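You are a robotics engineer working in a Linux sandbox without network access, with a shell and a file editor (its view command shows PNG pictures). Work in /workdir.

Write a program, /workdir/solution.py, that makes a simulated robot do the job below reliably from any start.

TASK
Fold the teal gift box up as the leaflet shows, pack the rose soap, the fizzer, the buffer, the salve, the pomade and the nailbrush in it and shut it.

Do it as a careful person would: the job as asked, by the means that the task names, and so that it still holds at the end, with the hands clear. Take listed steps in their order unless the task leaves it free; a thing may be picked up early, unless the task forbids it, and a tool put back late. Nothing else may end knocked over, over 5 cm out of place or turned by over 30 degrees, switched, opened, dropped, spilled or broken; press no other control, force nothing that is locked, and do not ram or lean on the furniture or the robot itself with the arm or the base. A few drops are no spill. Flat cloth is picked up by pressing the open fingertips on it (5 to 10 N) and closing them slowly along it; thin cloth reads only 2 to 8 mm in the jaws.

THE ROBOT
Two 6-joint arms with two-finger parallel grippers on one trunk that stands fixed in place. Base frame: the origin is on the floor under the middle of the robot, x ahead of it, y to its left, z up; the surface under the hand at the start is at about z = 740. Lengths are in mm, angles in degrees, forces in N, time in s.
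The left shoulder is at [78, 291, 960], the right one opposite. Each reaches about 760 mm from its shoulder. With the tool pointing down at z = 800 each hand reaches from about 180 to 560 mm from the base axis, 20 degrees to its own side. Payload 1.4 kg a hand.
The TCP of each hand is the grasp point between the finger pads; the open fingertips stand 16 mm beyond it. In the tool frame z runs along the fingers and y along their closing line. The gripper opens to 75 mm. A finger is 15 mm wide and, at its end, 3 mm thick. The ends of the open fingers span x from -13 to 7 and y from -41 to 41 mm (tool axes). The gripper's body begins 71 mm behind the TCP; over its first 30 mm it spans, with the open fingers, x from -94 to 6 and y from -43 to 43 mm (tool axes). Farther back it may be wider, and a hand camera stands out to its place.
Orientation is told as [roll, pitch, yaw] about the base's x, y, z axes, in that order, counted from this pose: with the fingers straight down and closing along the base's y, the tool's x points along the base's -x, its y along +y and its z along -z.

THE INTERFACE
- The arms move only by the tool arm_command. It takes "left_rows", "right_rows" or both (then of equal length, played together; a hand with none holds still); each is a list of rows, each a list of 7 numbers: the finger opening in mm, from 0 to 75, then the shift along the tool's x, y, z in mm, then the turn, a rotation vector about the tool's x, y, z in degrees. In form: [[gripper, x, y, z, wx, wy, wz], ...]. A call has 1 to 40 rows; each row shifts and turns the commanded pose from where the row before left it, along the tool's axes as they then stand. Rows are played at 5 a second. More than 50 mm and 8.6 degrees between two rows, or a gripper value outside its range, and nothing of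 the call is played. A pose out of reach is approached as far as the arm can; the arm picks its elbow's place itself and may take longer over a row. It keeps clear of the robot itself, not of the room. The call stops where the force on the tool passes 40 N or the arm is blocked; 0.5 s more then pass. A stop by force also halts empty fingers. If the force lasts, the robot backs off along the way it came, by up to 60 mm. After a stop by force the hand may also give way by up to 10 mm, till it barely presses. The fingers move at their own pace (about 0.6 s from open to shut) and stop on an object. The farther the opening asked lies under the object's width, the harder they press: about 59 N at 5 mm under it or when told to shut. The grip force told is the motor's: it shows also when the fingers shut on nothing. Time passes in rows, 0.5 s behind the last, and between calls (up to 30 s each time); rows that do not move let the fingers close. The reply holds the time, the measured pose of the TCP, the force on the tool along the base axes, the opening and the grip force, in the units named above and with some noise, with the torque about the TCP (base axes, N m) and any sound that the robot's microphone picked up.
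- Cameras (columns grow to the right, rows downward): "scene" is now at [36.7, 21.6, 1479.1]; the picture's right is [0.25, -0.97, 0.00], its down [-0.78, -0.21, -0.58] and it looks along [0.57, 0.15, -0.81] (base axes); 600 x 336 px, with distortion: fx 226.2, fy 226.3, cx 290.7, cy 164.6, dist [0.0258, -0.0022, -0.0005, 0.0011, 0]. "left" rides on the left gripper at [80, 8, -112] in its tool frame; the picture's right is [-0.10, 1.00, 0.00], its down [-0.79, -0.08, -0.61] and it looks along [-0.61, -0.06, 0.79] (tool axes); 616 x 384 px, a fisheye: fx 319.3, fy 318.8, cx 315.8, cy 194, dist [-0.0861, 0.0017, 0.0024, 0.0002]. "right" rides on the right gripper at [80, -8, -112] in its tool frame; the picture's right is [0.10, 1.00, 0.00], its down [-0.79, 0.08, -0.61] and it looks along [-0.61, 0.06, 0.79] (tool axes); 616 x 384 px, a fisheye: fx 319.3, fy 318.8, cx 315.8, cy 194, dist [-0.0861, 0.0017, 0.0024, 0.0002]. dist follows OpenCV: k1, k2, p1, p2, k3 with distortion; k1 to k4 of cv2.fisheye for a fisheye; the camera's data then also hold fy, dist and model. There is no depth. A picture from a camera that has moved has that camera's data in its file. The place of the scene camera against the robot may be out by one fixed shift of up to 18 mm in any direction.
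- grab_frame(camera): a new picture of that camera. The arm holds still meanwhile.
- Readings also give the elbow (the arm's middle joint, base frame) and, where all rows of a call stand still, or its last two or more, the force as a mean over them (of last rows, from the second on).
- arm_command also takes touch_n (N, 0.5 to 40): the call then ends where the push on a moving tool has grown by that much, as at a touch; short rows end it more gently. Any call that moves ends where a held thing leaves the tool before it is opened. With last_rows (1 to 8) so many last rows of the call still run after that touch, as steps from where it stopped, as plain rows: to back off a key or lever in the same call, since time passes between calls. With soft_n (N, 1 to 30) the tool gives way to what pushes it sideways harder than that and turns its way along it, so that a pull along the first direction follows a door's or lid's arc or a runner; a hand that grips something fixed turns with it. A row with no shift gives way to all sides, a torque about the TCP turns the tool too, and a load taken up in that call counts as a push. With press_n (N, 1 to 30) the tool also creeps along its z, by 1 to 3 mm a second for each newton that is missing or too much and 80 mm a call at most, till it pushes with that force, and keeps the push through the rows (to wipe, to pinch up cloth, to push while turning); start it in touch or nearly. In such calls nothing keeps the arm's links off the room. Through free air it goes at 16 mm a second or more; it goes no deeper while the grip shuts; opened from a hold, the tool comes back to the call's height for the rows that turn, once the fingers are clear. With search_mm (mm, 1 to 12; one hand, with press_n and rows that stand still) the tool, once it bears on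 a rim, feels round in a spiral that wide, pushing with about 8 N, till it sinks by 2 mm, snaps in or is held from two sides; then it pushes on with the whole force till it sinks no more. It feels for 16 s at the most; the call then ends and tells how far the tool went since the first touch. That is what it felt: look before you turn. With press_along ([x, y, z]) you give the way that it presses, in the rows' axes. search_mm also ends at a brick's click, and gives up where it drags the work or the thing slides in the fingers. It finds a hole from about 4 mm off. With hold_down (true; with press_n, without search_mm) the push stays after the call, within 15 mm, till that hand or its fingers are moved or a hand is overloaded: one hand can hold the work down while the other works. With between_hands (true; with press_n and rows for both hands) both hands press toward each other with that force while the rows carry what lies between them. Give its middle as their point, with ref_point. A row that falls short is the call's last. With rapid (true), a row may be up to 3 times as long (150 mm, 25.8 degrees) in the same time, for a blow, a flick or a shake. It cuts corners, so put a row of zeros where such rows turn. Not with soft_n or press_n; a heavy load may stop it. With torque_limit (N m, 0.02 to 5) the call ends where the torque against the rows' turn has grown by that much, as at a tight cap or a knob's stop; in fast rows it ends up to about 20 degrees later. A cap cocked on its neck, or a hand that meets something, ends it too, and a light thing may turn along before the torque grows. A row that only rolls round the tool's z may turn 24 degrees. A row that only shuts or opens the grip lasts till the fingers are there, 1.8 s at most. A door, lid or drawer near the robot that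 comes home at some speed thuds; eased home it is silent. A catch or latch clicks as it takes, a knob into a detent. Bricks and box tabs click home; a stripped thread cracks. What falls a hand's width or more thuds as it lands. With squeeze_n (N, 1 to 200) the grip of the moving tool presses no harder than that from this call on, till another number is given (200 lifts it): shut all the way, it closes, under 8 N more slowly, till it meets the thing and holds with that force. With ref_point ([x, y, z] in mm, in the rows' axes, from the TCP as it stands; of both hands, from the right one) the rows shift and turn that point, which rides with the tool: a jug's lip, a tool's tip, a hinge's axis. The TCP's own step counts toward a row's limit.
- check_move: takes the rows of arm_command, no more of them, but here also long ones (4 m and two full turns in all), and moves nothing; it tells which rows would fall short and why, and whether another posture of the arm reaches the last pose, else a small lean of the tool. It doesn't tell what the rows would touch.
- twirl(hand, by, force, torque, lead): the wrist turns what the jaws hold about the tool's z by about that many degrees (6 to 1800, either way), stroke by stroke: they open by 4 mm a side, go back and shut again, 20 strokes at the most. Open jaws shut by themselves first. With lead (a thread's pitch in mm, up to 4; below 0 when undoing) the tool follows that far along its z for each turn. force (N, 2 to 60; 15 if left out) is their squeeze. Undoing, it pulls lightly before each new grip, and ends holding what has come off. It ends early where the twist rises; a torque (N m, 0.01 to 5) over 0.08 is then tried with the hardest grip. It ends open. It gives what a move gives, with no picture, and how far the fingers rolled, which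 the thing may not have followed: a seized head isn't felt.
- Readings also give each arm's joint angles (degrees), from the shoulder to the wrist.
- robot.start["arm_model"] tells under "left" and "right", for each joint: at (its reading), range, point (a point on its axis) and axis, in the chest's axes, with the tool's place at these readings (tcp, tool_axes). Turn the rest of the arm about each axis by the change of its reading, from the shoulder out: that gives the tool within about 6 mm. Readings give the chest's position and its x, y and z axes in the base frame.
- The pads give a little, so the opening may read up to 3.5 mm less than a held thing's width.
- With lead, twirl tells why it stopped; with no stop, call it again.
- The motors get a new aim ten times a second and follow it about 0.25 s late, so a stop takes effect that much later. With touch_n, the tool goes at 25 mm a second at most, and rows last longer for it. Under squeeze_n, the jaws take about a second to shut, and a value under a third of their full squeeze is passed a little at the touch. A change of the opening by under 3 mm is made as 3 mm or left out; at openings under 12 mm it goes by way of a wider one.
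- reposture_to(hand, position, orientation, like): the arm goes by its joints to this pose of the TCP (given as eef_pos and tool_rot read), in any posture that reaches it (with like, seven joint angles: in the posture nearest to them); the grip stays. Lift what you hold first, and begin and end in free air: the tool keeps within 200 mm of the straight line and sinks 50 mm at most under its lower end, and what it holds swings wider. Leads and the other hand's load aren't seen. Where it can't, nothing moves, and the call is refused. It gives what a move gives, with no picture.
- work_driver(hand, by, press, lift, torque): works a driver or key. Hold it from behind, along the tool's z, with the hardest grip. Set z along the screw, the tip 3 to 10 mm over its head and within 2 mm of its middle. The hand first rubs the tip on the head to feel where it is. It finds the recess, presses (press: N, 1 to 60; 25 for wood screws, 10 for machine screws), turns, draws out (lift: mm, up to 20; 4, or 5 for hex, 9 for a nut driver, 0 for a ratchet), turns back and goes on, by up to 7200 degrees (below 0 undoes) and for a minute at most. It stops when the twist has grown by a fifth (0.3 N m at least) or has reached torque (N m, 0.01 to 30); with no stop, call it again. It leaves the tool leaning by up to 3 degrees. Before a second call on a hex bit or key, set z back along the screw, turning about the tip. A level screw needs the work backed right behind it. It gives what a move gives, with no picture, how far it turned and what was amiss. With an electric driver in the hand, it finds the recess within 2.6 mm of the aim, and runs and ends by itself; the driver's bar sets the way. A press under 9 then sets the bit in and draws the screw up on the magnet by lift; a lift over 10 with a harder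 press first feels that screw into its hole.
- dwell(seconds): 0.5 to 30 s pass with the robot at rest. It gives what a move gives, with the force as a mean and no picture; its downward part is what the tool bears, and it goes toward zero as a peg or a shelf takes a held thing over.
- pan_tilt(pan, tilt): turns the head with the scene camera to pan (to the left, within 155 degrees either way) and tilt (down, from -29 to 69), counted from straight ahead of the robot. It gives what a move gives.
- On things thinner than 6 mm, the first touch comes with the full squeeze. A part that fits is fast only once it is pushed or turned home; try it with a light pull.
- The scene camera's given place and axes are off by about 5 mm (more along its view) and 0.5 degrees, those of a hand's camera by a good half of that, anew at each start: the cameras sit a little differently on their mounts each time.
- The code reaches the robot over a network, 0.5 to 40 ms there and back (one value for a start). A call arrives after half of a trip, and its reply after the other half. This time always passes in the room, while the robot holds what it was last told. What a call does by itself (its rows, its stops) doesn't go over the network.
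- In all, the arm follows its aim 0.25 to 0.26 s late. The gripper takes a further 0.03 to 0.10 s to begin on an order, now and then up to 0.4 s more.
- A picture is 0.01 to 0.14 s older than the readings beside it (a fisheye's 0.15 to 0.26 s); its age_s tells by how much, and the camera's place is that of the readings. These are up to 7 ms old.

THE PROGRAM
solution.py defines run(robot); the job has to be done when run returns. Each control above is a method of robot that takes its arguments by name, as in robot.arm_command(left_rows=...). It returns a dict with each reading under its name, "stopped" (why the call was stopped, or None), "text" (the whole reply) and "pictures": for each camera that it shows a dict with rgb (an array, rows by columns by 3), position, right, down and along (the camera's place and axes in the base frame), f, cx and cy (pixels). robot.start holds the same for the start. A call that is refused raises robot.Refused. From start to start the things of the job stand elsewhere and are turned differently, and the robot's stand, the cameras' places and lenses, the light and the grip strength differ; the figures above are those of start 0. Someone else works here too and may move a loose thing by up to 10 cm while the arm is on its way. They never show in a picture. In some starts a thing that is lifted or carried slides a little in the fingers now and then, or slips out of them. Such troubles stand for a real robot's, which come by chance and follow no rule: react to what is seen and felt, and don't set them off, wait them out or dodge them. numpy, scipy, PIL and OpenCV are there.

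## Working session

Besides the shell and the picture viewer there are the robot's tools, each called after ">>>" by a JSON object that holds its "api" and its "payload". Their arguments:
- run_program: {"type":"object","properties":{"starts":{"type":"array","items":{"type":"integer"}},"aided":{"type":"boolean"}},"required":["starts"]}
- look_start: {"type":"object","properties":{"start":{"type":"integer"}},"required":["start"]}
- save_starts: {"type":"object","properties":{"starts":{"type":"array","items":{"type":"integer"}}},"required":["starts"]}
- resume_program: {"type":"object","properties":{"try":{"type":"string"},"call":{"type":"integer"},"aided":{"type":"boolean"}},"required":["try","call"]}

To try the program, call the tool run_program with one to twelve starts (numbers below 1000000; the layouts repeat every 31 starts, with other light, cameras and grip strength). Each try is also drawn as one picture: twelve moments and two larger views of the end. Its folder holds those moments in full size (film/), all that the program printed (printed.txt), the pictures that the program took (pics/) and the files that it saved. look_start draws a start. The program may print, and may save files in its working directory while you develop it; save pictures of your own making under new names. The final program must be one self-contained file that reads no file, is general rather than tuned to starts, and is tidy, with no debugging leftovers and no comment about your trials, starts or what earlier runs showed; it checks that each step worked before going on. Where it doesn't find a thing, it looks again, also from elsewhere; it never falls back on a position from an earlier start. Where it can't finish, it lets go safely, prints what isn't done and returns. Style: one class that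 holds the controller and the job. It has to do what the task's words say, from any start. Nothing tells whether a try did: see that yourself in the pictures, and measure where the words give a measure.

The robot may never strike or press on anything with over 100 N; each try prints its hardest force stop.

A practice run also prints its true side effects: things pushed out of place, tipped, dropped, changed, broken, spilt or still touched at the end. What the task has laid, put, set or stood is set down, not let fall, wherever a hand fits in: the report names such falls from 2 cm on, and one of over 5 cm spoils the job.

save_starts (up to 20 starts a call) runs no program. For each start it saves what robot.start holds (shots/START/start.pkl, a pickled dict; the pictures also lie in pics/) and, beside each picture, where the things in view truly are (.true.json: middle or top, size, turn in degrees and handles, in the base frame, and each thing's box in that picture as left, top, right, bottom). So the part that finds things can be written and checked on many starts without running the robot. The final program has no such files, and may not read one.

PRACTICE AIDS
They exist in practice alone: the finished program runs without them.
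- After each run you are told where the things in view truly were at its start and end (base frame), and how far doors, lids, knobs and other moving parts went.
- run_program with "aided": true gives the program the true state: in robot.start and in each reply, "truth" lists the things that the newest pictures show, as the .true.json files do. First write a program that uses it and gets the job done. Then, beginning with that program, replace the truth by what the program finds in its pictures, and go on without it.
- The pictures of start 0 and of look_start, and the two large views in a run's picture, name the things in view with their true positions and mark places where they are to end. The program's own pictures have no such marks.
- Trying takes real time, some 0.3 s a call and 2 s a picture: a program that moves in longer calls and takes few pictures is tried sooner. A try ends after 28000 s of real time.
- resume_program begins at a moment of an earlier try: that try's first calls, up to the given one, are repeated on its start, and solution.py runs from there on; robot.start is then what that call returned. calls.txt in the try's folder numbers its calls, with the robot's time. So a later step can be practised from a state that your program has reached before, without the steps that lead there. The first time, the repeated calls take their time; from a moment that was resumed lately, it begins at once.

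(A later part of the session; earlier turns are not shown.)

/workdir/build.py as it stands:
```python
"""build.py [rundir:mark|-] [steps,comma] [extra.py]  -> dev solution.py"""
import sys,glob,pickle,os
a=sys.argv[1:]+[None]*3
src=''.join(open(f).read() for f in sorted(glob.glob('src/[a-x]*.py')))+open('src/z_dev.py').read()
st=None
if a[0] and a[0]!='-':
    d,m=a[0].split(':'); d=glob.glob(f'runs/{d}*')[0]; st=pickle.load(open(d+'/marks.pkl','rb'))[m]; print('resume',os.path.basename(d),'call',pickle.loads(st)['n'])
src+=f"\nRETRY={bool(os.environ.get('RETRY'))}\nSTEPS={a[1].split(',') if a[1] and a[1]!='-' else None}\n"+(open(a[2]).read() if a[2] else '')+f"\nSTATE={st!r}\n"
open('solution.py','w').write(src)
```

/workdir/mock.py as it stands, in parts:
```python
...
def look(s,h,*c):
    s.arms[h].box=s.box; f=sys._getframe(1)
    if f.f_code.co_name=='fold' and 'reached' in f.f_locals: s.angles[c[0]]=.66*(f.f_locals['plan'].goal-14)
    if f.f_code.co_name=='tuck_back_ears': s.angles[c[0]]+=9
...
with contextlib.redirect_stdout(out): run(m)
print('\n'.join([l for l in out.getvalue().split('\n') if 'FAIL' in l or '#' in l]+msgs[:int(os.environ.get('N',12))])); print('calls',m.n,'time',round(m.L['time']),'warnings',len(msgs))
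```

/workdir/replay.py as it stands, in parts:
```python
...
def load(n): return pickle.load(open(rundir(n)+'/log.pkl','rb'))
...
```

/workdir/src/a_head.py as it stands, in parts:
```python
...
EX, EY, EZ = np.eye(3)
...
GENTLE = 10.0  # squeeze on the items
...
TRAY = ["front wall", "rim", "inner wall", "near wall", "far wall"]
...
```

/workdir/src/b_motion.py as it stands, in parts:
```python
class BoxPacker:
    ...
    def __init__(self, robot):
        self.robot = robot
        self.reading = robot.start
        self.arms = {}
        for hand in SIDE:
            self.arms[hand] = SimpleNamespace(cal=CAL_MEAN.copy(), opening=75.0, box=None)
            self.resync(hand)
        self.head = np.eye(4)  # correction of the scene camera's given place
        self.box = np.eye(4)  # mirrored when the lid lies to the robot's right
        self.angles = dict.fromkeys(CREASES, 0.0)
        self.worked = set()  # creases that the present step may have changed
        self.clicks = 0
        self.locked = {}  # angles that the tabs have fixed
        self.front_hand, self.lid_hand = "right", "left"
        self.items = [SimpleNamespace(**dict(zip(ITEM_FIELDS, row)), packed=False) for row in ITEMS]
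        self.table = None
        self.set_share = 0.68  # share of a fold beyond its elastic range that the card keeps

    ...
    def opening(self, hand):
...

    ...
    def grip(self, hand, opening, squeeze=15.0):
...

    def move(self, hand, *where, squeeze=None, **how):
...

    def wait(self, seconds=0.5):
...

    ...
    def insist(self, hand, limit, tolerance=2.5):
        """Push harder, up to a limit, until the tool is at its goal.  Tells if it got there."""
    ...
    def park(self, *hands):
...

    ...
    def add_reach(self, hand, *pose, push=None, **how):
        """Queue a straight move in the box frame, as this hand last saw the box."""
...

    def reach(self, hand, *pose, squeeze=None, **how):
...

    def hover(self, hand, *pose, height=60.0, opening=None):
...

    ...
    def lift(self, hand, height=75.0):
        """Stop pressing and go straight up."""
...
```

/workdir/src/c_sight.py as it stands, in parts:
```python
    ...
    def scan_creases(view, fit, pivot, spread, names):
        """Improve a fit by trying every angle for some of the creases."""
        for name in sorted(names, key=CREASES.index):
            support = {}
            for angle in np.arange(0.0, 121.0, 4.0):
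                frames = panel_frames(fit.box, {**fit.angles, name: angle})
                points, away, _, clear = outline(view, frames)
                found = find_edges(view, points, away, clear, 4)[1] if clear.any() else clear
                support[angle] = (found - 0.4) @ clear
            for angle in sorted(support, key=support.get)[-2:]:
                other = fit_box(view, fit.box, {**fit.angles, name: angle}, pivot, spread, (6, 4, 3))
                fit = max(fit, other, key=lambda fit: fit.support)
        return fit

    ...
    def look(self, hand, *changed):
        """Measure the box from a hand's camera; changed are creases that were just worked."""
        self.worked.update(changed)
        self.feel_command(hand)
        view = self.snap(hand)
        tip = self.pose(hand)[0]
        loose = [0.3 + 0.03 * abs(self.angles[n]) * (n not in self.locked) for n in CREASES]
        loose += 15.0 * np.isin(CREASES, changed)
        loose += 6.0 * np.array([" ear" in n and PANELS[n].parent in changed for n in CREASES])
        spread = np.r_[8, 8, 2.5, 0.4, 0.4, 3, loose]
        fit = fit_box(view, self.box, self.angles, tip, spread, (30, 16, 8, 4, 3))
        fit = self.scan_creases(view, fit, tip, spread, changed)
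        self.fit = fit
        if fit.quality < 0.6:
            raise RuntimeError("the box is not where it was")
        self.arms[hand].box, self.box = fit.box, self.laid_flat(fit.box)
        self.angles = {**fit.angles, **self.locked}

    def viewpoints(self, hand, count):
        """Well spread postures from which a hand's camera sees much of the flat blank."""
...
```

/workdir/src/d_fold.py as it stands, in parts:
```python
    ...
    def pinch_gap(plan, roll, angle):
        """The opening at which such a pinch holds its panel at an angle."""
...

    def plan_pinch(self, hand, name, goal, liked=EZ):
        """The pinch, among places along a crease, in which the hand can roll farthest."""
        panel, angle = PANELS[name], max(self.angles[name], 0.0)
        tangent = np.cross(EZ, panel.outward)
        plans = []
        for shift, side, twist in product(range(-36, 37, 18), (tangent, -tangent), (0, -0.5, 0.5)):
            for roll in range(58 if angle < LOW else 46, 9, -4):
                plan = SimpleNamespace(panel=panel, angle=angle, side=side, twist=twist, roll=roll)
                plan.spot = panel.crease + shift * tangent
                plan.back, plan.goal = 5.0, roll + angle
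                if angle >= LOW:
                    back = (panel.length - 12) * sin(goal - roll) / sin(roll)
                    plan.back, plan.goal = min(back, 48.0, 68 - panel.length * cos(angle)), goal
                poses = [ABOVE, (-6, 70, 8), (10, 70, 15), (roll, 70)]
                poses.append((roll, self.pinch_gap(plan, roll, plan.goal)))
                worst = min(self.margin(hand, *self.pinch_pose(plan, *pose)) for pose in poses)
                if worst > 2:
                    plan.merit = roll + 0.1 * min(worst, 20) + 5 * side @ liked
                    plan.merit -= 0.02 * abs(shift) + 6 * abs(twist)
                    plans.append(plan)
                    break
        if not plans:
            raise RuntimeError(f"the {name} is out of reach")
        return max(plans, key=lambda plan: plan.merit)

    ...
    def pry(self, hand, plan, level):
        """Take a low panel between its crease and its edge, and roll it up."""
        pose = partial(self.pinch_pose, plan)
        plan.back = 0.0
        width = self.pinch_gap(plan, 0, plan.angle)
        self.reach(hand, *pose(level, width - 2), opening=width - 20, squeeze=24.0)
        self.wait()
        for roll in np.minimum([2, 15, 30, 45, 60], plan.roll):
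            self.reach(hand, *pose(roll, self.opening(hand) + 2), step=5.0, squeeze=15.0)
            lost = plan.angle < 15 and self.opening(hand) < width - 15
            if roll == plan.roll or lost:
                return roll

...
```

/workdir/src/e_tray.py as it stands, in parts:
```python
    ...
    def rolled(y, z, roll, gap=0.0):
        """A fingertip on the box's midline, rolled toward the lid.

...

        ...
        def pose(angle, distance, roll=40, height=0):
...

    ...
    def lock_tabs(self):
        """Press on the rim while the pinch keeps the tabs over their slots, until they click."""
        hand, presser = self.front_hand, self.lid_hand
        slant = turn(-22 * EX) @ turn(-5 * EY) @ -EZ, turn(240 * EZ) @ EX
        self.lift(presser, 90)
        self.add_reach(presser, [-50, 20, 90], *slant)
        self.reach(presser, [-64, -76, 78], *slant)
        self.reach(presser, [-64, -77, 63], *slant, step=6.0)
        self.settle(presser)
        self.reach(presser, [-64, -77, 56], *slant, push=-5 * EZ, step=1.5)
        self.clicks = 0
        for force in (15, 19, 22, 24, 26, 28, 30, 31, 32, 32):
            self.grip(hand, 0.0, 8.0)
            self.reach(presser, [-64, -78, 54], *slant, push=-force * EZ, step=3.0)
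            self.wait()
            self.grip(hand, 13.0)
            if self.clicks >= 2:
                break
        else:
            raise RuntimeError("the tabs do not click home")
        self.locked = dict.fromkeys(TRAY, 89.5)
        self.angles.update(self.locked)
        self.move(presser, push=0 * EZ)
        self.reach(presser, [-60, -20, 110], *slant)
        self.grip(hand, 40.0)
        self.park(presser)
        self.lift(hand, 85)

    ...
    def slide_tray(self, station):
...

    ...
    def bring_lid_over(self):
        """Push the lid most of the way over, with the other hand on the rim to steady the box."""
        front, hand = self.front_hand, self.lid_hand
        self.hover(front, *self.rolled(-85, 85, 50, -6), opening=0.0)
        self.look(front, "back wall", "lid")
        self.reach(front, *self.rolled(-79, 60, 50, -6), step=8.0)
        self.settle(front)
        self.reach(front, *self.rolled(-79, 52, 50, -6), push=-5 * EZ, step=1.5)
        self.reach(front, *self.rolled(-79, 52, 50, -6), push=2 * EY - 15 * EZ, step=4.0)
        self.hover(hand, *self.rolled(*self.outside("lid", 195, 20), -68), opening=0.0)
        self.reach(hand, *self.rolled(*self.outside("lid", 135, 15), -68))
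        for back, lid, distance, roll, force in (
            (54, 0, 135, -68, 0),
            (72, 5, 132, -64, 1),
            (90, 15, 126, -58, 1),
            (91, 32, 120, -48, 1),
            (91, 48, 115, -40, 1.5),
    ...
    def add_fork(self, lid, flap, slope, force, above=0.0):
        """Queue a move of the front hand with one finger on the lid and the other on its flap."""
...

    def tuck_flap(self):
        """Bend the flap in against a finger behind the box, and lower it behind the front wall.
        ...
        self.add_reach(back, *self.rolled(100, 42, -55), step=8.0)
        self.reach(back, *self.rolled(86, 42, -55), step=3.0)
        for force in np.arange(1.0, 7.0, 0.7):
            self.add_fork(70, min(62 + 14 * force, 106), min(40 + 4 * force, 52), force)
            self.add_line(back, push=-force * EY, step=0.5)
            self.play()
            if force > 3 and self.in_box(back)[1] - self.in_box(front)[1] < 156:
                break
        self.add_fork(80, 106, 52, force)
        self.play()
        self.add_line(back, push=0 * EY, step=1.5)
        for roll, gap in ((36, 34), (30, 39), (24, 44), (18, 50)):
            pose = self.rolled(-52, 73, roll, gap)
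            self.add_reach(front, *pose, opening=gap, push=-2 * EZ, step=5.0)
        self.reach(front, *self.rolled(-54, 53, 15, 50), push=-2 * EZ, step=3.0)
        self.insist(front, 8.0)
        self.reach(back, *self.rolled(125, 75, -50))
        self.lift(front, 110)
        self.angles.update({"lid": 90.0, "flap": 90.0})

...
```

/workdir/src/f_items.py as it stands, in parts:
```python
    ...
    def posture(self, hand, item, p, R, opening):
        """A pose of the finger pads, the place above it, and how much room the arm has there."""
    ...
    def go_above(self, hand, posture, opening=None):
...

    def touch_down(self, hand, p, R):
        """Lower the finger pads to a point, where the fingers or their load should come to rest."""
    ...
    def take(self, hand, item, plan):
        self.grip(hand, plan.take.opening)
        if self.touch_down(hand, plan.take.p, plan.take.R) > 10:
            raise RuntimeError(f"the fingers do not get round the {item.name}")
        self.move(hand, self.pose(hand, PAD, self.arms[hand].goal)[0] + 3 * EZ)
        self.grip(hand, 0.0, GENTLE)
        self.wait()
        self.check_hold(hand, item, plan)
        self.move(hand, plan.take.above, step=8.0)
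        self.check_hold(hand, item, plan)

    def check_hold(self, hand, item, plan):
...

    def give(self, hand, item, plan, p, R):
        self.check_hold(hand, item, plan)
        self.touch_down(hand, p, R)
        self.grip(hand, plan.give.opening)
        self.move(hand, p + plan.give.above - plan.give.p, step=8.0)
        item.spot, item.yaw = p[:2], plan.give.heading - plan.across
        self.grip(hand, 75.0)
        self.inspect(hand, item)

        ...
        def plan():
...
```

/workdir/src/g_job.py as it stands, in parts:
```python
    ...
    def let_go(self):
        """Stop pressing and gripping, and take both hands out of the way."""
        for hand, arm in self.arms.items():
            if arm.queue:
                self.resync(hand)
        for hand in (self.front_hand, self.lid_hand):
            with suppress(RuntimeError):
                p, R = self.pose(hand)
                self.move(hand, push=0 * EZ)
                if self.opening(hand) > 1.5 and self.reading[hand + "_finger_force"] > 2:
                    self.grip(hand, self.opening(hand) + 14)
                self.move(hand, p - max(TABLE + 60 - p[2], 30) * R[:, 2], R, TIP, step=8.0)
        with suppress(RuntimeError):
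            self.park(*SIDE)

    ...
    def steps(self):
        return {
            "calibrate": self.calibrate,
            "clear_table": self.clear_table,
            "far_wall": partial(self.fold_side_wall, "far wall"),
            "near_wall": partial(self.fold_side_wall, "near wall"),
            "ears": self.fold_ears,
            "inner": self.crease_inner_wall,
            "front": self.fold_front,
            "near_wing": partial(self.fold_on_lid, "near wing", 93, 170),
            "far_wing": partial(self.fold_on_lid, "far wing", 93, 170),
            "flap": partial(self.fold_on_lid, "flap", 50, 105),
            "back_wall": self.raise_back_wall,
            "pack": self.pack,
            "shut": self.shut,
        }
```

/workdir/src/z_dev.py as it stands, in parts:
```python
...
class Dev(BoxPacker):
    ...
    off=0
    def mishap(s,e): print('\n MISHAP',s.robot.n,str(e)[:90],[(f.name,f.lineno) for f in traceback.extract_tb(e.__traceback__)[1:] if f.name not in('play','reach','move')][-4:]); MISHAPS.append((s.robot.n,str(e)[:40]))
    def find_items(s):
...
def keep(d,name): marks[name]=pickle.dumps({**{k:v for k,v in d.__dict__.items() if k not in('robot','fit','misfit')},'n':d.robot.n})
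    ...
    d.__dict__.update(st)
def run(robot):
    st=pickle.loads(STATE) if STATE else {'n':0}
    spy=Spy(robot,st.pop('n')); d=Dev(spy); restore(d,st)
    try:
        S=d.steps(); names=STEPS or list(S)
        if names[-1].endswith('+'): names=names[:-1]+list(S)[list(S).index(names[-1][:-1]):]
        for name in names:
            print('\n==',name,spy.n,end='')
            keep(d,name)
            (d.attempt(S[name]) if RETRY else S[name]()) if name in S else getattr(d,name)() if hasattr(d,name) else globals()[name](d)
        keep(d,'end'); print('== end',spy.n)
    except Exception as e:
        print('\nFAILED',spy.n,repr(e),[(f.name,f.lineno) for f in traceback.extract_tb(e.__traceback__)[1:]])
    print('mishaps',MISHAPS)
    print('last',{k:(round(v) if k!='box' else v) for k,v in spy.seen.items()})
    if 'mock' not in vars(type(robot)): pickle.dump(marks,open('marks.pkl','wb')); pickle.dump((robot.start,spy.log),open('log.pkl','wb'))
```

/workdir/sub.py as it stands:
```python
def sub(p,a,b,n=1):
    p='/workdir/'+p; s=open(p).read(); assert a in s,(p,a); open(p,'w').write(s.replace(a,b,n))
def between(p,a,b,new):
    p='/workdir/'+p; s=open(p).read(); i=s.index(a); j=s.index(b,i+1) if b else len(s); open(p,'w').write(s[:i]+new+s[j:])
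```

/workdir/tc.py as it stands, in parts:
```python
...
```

View /workdir/runs/082_start31/film.png

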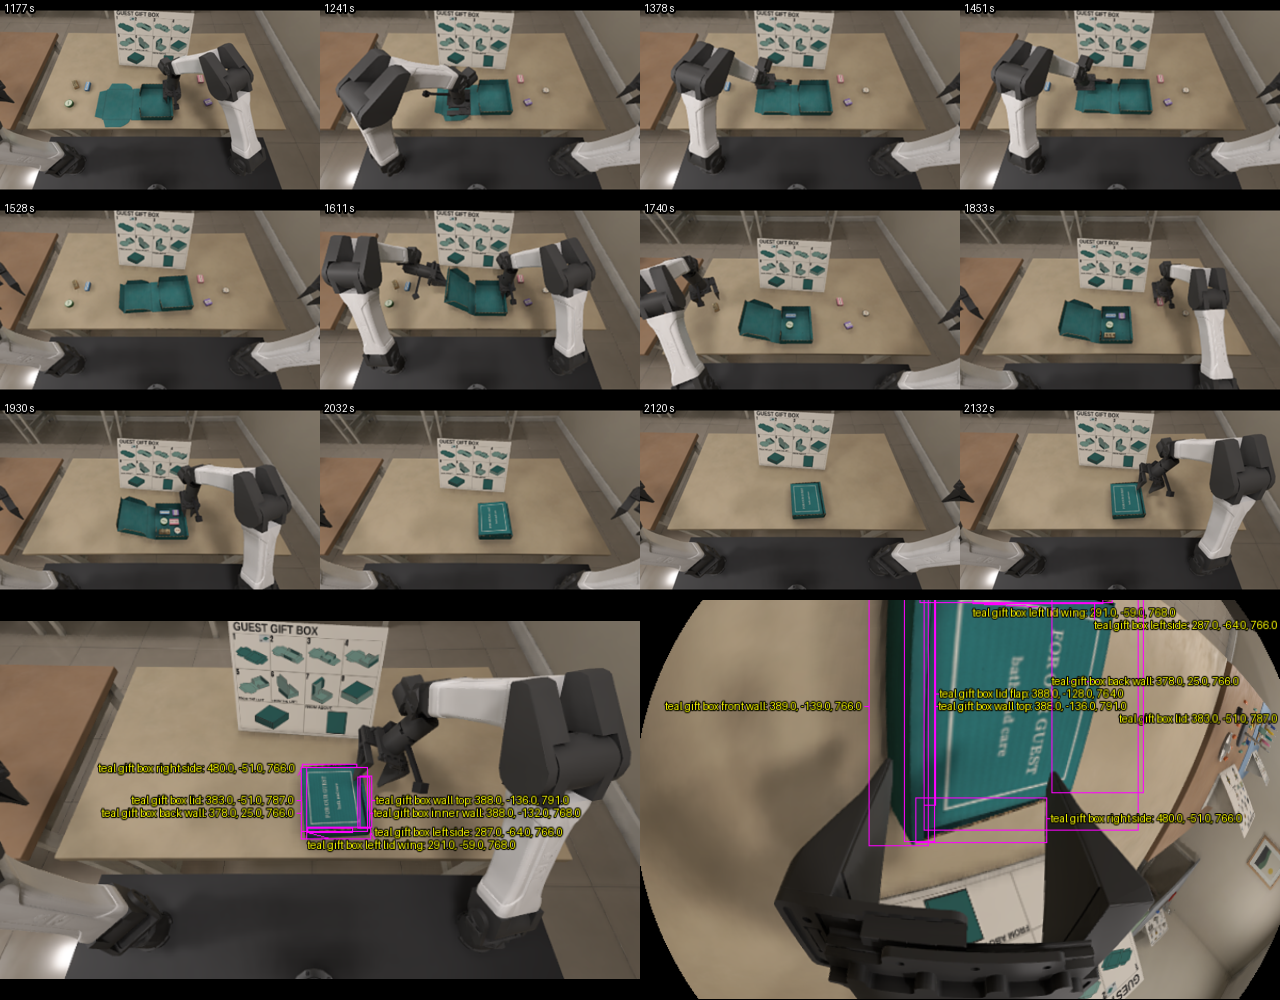

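```bash
cd /workdir && python3 tc.py 082_start31:1063 right 1040 1080 "back wall,lid,lid flap,wall top,left lid wing,right lid wing,box"; python3 - <<'E'
import pickle
st,log=pickle.load(open('/workdir/runs/070_start31/log.pkl','rb'))
for n,k,a,o in log[-12:]:
    T={t['name'][14:]:t.get('now') for t in o.get('truth',[])}
    print(n,o['time'],[T.get(x) for x in ('back wall','lid','lid flap','wall top')])
E
```

```text
1041 r1 [   4. -121.  128.] [ 0. 35.] F [-1. -1. -1.] g32/32 f0 90.6 63.9 62.7 75.4 90.1 91.9 396,-75,741/0/0
1042 r15 [  2. -62. 128.] [ 0. 16.] F [-7. -3. -1.] g29/29 f0 90.5 63.9 62.7 75.4 90.1 91.9 396,-75,741/0/0
1043 r1 [ -0. -60. 128.] [-0. 16.] F [5. 1. 0.] g29/29 f0 90.6 63.9 62.7 75.4 90.1 91.9 396,-75,741/0/0
1044 r1 [ -2. -60. 129.] [-0. 16.] F [-5. -2. -2.] g29/29 f0 90.6 64.0 62.7 75.4 90.1 91.9 396,-75,741/0/0
1045 r1 [  1. -60. 129.] [ 0. 16.] F [-1.  0. -1.] g29/29 f0 90.6 64.0 62.7 75.4 90.1 91.9 396,-75,741/0/0
1046 r7 [  2. -64. 104.] [ 0. 19.] F [0. 0. 2.] g29/29 f0 - 67.0 64.4 75.4 90.1 91.9 396,-75,741/0/0
1047 l4 [  2. -64. 104.] [ 0. 19.] F [1. 1. 2.] g29/ f0 - 67.0 64.4 75.4 90.1 91.9 396,-75,741/0/0
1048 l19 [  2. -64. 104.] [ 0. 19.] F [1. 0. 2.] g29/ f0 90.5 67.1 64.4 75.4 - - 396,-75,741/0/0
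1049 l5r5 [  2. -63.  93.] [ 0. 24.] F [ 0. -1.  3.] g32/31 f0 87.7 73.5 69.7 75.4 - - 396,-75,741/0/0
1050 l3r3 [  1. -60.  91.] [-0. 26.] F [-0. -0.  4.] g32/31 f1 87.7 74.1 78.2 75.4 - - 396,-75,741/0/0
1051 l3r3 [  1. -59.  88.] [ 0. 29.] F [-2. -2.  1.] g32/30 f0 87.7 74.9 83.2 75.4 - - 396,-75,741/0/0
1052 l3r3 [  1. -57.  89.] [-0. 32.] F [ 0. -3.  2.] g29/29 f1 87.5 74.4 93.1 75.4 - - 396,-75,741/0/0
1053 r7 [  1. -60.  65.] [ 0. 42.] F [-2. -2.  2.] g29/29 f1 87.6 83.9 94.6 75.4 - - 396,-75,741/0/0
1054 l19r19 [  4. -74.  62.] [ 1. 17.] F [-1. -1. 12.] g50/50 f0 86.7 84.6 91.6 75.4 - - 397,-95,741/0/0
1055 r5 [  4. -74.  62.] [ 1. 17.] F [-1. -2. 18.] g49/50 f0 86.7 84.9 91.4 75.7 - - 397,-95,741/0/0
1056 r1 [  4. -74.  62.] [ 1. 17.] F [-0. -2. 18.] g49/50 f0 86.7 84.9 91.4 75.7 - - 397,-95,741/0/0
1057 r1 [  3. -74.  62.] [ 1. 16.] F [ 1. -2. 18.] g49/50 f0 86.7 84.9 91.4 75.7 - - 397,-95,741/0/0
1058 r1 [  4. -74.  62.] [ 1. 17.] F [-2. -1. 16.] g49/50 f0 86.7 84.9 91.4 75.7 - - 397,-95,741/0/0
1059 l4 [  4. -74.  62.] [ 1. 17.] F [-2. -2. 17.] g49/ f0 86.7 84.9 91.4 75.7 - 91.7 397,-95,741/0/0
1060 r8 [  0. -78. 103.] [-0. 15.] F [ 2.  1. -2.] g50/50 f0 86.7 84.9 91.5 75.5 - - 397,-95,741/0/0
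1061 l28 [  0. -79. 103.] [-0. 15.] F [-1. -0. -2.] g50/ f0 - 84.9 91.5 75.5 90.0 91.7 397,-95,741/0/0
1062 r5 [  2. -72. 109.] [ 0. 30.] F [ 1.  0. -0.] g75/75 f0 - 84.9 91.5 75.5 90.0 91.7 397,-95,741/0/0
1063  [  2. -72. 109.] [ 0. 30.] F [3. 0. 0.] g75/ f0 - 84.9 91.5 75.5 90.0 91.7 397,-95,741/0/0
1064  [  2. -72. 109.] [ 0. 30.] F [ 3.  1. -1.] g75/ f0 - 84.9 91.5 75.5 90.0 91.7 397,-95,741/0/0
1066 r1 [  2. -72. 109.] [ 0. 30.] F [ 4.  1. -1.] g75/75 f0 - 84.9 91.5 75.5 90.0 91.7 397,-95,741/0/0
1067 r4 [  3. -90. 134.] [ 0. 30.] F [ 2.  1. -3.] g75/75 f0 - 84.9 91.5 75.5 90.0 91.7 397,-95,741/0/0
1068 l1 [  3. -90. 134.] [ 0. 30.] F [-1. -0. -2.] g75/ f0 - 84.9 91.5 75.5 90.0 91.7 397,-95,741/0/0
1069 l5 [  3. -90. 134.] [ 0. 30.] F [-0.  1. -2.] g75/ f0 - 84.9 91.5 75.5 90.0 91.7 397,-95,741/0/0
1070 l24r24 [-137. -439.  255.] [ 9. -7.] F [ 1.  1. -2.] g75/75 f0 - - 91.5 75.5 - - 397,-95,741/0/0
1071 l2r2 [-137. -439.  255.] [ 9. -7.] F [ 1.  1. -1.] g75/75 f0 - - 91.5 75.5 - - 397,-95,741/0/0
1072  [-137. -439.  255.] [ 9. -7.] F [ 1.  1. -1.] g75/ f0 - - 91.5 75.5 - - 397,-95,741/0/0
1073  [-137. -439.  255.] [ 9. -7.] F [ 0.  1. -2.] g75/ f0 - - 91.5 75.5 - - 397,-95,741/0/0
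1075 l2 [-137. -439.  255.] [ 9. -7.] F [ 1.  1. -2.] g75/ f0 - - 91.5 75.5 - - 397,-95,741/0/0
1076 r29 [   8. -100.   86.] [1. 0.] F [-5. -2. -0.] g45/45 f0 86.7 84.9 91.5 75.5 90.0 91.7 397,-95,741/0/0
1077  [   7. -100.   85.] [1. 0.] F [-3. -1.  0.] g45/ f0 86.7 84.9 91.5 75.5 90.0 91.7 397,-95,741/0/0
1079 r9 [   5. -101.   47.] [ 0. -0.] F [-1. -2. 17.] g45/45 f0 87.6 94.9 84.8 75.4 89.7 91.3 397,-95,741/0/0
1080 r1 [   4. -101.   47.] [0. 1.] F [ 0. -3. 26.] g44/45 f0 87.5 95.0 84.7 75.4 89.7 91.2 397,-95,741/0/0
916 1811.2 [88.9, 93.6, 86.4, 85.1]Traceback (most recent call last):
  File "<stdin>", line 5, in <module>
KeyError: 'time'
```

```bash
cd /workdir && python3 - <<'E'
import pickle
for r in ['058','059','060','061','064','066','068','070','080','081','082']:
    st,log=pickle.load(open(f'/workdir/runs/{r}_start31/log.pkl','rb'))
    last=-9; out=[]
    for n,k,a,o in log:
        T={t['name'][14:]:t.get('now') for t in o.get('truth',[])}
        v=T.get('wall top')
        if v and v>60 and abs(v-last)>0.45 and 'time' in o: last=v; out.append('%d(%.0fs):%.1f'%(n,o['time'],v))
    print(r,*out)
E
```

```text
058 622(1271s):62.8 623(1272s):65.0 624(1274s):69.9 630(1282s):70.4 634(1287s):87.1 635(1288s):88.2 636(1289s):89.6
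059 639(1292s):88.5
060 866(1725s):88.3 882(1747s):87.7 890(1761s):87.1 891(1763s):86.4 904(1779s):84.2
061 866(1725s):88.3 913(1803s):87.8 926(1820s):85.8
064 932(1828s):85.8
066 830(1662s):88.4 839(1679s):87.9 867(1738s):87.3 873(1749s):85.2 883(1762s):86.8 889(1777s):85.4
068 894(1784s):85.2
070 894(1784s):85.2
080 567(1153s):60.1 568(1154s):63.2 571(1158s):69.6 572(1158s):70.6 573(1159s):72.0 574(1160s):73.5 575(1161s):81.9 576(1162s):83.1 581(1169s):81.5
081 584(1180s):81.5 595(1194s):80.0 821(1613s):79.4 823(1615s):78.0
082 825(1618s):78.0 840(1638s):76.7 1022(1928s):75.4 1088(2058s):74.3
```

```bash
cd /workdir && python3 - <<'E'
from sub import *
f='src/e_tray.py'
sub(f,'''        self.locked = dict.fromkeys(TRAY, 89.5)
''','''        self.move(presser, push=-30 * EZ, step=3.0)
        self.wait(2.0)
        self.locked = dict.fromkeys(TRAY, 89.5)
''')
sub(f,'push=2 * EY - 15 * EZ, step=4.0)','push=2 * EY - 18 * EZ, step=4.0)')
sub(f,'self.add_fork(80, 106, 52, force)','self.add_fork(78, 106, 52, force)')
between(f,'''        for roll, gap in ((36, 34), (30, 39)''',None,'''        for roll, gap in ((30, 30), (18, 31), (8, 33), (8, 50)):
            self.add_reach(front, *self.rolled(-50, 76, roll, gap), opening=gap, push=-EZ, step=5.0)
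        self.press_lid()
        self.reach(back, *self.rolled(125, 75, -50))

    def press_lid(self):
        hand = self.front_hand
        self.reach(hand, *self.rolled(-52, 51, 8, 50), push=-2 * EZ, step=3.0)
        self.insist(hand, 8.0)
        self.lift(hand, 110)
        self.angles.update({"back wall": 88.0, "lid": 92.0, "flap": 88.0})

    def lid_gape(self):
        """By how many degrees the lid is open."""
        return 180.0 - self.angles["back wall"] - self.angles["lid"]

    def shut(self):
        self.worked |= {"back wall", "lid"}
        if self.lid_gape() > 14:
            self.slide_tray("lid")
            self.bring_lid_over()
            self.tuck_flap()
        self.park(self.lid_hand)
        for _ in range(3):
            self.hover(self.front_hand, *self.rolled(-52, 110, 8, 50), opening=50.0)
            self.wait(3.0)
            self.look(self.front_hand, "lid")
            if self.lid_gape() < 2.5:
                return self.park(self.front_hand)
            if self.lid_gape() > 14:
                break
            self.press_lid()
        raise RuntimeError("the lid does not stay shut")

''')
f='src/d_fold.py'
sub(f,'''                plan.back, plan.goal = 5.0, roll + angle
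''','''                plan.back, plan.goal, plan.limit = 5.0, roll + angle, goal
''')
sub(f,'''        self.reach(hand, *pose(level, width - 2), opening=width - 20, squeeze=24.0)
''','''        least = self.pinch_gap(plan, plan.roll, plan.limit) - 2 if plan.angle >= 15 else 0.0
        asked = np.clip(least, width - 20, width - 8)
        self.reach(hand, *pose(level, width - 2), opening=asked, squeeze=24.0)
''')
sub('src/g_job.py','"flap", 50, 105','"flap", 53, 108')
f='src/f_items.py'
sub(f,'''        self.grip(hand, 0.0, GENTLE)
''','''        self.load = hand, plan.take
        self.grip(hand, 0.0, GENTLE)
''')
sub(f,'''    def give(self, hand, item, plan, p, R):
        self.check_hold(hand, item, plan)
        self.touch_down(hand, p, R)
        self.grip(hand, plan.give.opening)
''','''    def put_back(self):
        """Set an item that is still in the fingers down where it was taken."""
        (hand, posture), self.load = self.load, None
        if self.opening(hand) > 8:
            self.go_above(hand, posture)
            self.touch_down(hand, posture.p, posture.R)
            self.grip(hand, self.opening(hand) + 12)

    def give(self, hand, item, plan, p, R):
        self.check_hold(hand, item, plan)
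        self.touch_down(hand, p, R)
        self.grip(hand, plan.give.opening)
        self.load = None
''')
sub('src/b_motion.py','''        self.table = None
''','''        self.load = None  # the hand that carries an item, and where it took it
        self.table = None
''')
sub('src/g_job.py','''        for hand in (self.front_hand, self.lid_hand):
''','''        if self.load:
            with suppress(RuntimeError):
                self.put_back()
        for hand in (self.front_hand, self.lid_hand):
''')
sub('src/c_sight.py','''        self.angles = {**fit.angles, **self.locked}

    def viewpoints''','''        self.angles = {**fit.angles, **self.locked}

    def viewpoints''')
sub('src/c_sight.py','for angle in np.arange(0.0, 121.0, 4.0):','for angle in np.arange(0.0, 93.0 if name in ("back wall", "lid") else 121.0, 4.0):')
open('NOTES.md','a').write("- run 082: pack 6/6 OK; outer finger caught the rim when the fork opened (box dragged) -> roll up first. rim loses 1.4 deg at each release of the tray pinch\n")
E
RETRY=1 python3 build.py - - e1.py && for s in 2 28; do N=30 python3 mock.py $s | grep -v '#' | cut -c1-150; done
```

```text
c295 {right box: (-4, 21, rim)} [roll_in:1323, fold_front:1379]
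c304 {hands: 11} [lock_tabs:1352, fold_front:1380]
c307 {hands: 16, right box: (-3, 45, inner wall)} [lock_tabs:1358, fold_front:1380]
c308 {hands: 16} [lock_tabs:1359, fold_front:1380]
c309 {hands: 17, right box: (-3, 45, inner wall)} [lock_tabs:1361, fold_front:1380]
c311 {hands: 17} [lock_tabs:1359, fold_front:1380]
c312 {hands: 17, right box: (-3, 45, inner wall)} [lock_tabs:1361, fold_front:1380]
c313 {hands: 18} [lock_tabs:1366, fold_front:1380]
c382 {left table: 19} [pry:1182, pinch:1163]
c383 {left table: 21} [pinch:1169, fold:1213 far wing]
c453 {right box: (-2, 16, front wall)} [raise_back_wall:1441, attempt:1836]
c454 {left box: (1, 16, flap)} [raise_back_wall:1443, attempt:1836]
c455 {right box: (-2, 28, inner wall)} [raise_back_wall:1445, attempt:1836]
c607 {right box: (2, 17, flap)} [tuck_flap:1527, shut:1554]
c610 {right box: (-6, 17, flap)} [press_lid:1540, tuck_flap:1535]
c611 {right box: (-5, 44, flap)} [lift:848, press_lid:1542]
calls 615 time 1182 warnings 16
c163 {left box: (-4, 38, far wall)} [slide_blank:1096, fold_side_wall:1225 near wall]
c165 {left box: (-1, 38, far wall)} [lift:848, slide_blank:1101]
c228 {left box: (-1, 33, near wall)} [slide_blank:1096, fold_ears:1262]
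c315 {left box: (-4, 20, rim)} [roll_in:1323, fold_front:1379]
c324 {hands: 11} [lock_tabs:1352, fold_front:1380]
c327 {hands: 16, left box: (-3, 44, inner wall)} [lock_tabs:1358, fold_front:1380]
c328 {hands: 16} [lock_tabs:1359, fold_front:1380]
c329 {hands: 17, left box: (-3, 44, inner wall)} [lock_tabs:1361, fold_front:1380]
c331 {hands: 17} [lock_tabs:1359, fold_front:1380]
c332 {hands: 17, left box: (-3, 44, inner wall)} [lock_tabs:1361, fold_front:1380]
c333 {hands: 18} [lock_tabs:1366, fold_front:1380]
c410 {right table: 19} [pry:1182, pinch:1163]
c411 {right table: 21} [pinch:1169, fold:1213 far wing]
c481 {left box: (-2, 17, front wall)} [raise_back_wall:1441, attempt:1836]
c482 {right box: (1, 17, flap)} [raise_back_wall:1443, attempt:1836]
c483 {left box: (-2, 29, inner wall)} [raise_back_wall:1445, attempt:1836]
c635 {left box: (2, 16, flap)} [tuck_flap:1527, shut:1554]
c638 {left box: (-6, 16, flap)} [press_lid:1540, tuck_flap:1535]
c639 {left box: (-5, 45, flap)} [lift:848, press_lid:1542]
calls 643 time 1239 warnings 19
```

```bash
cd /workdir && python3 - <<'E'
from sub import *
f='src/z_dev.py'
sub(f,'''def run(robot):
    st=''','''def run(robot):
    import contextlib
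    if 'mock' in vars(type(robot)) or SHOW: return run0(robot)
    with open('trace.txt','w') as f, contextlib.redirect_stdout(f): run0(robot)
    print(*END,'; '.join('%d %s'%m for m in MISHAPS[:8]))
END=[]; SHOW=False
def run0(robot):
    st=''')
sub(f,'''keep(d,'end'); print('== end',spy.n)''','''keep(d,'end'); print('== end',spy.n); END.append('DONE')''')
sub(f,'''        print('\\nFAILED',''','''        END.append('FAILED in %s %d %r'%(name,spy.n,e)); print('\\nFAILED',''')
sub(f,"MISHAPS.append((s.robot.n,str(e)[:40]))","MISHAPS.append((s.robot.n,[f.name for f in traceback.extract_tb(e.__traceback__) if f.name not in('play','reach','move','look','grip')][-1]+': '+re.sub(r'stopped in row.*limit','force',str(e))[:24]))")
E
RETRY=1 python3 build.py && N=0 python3 mock.py 2 | tail -1
```

```text
calls 615 time 1182 warnings 16
```

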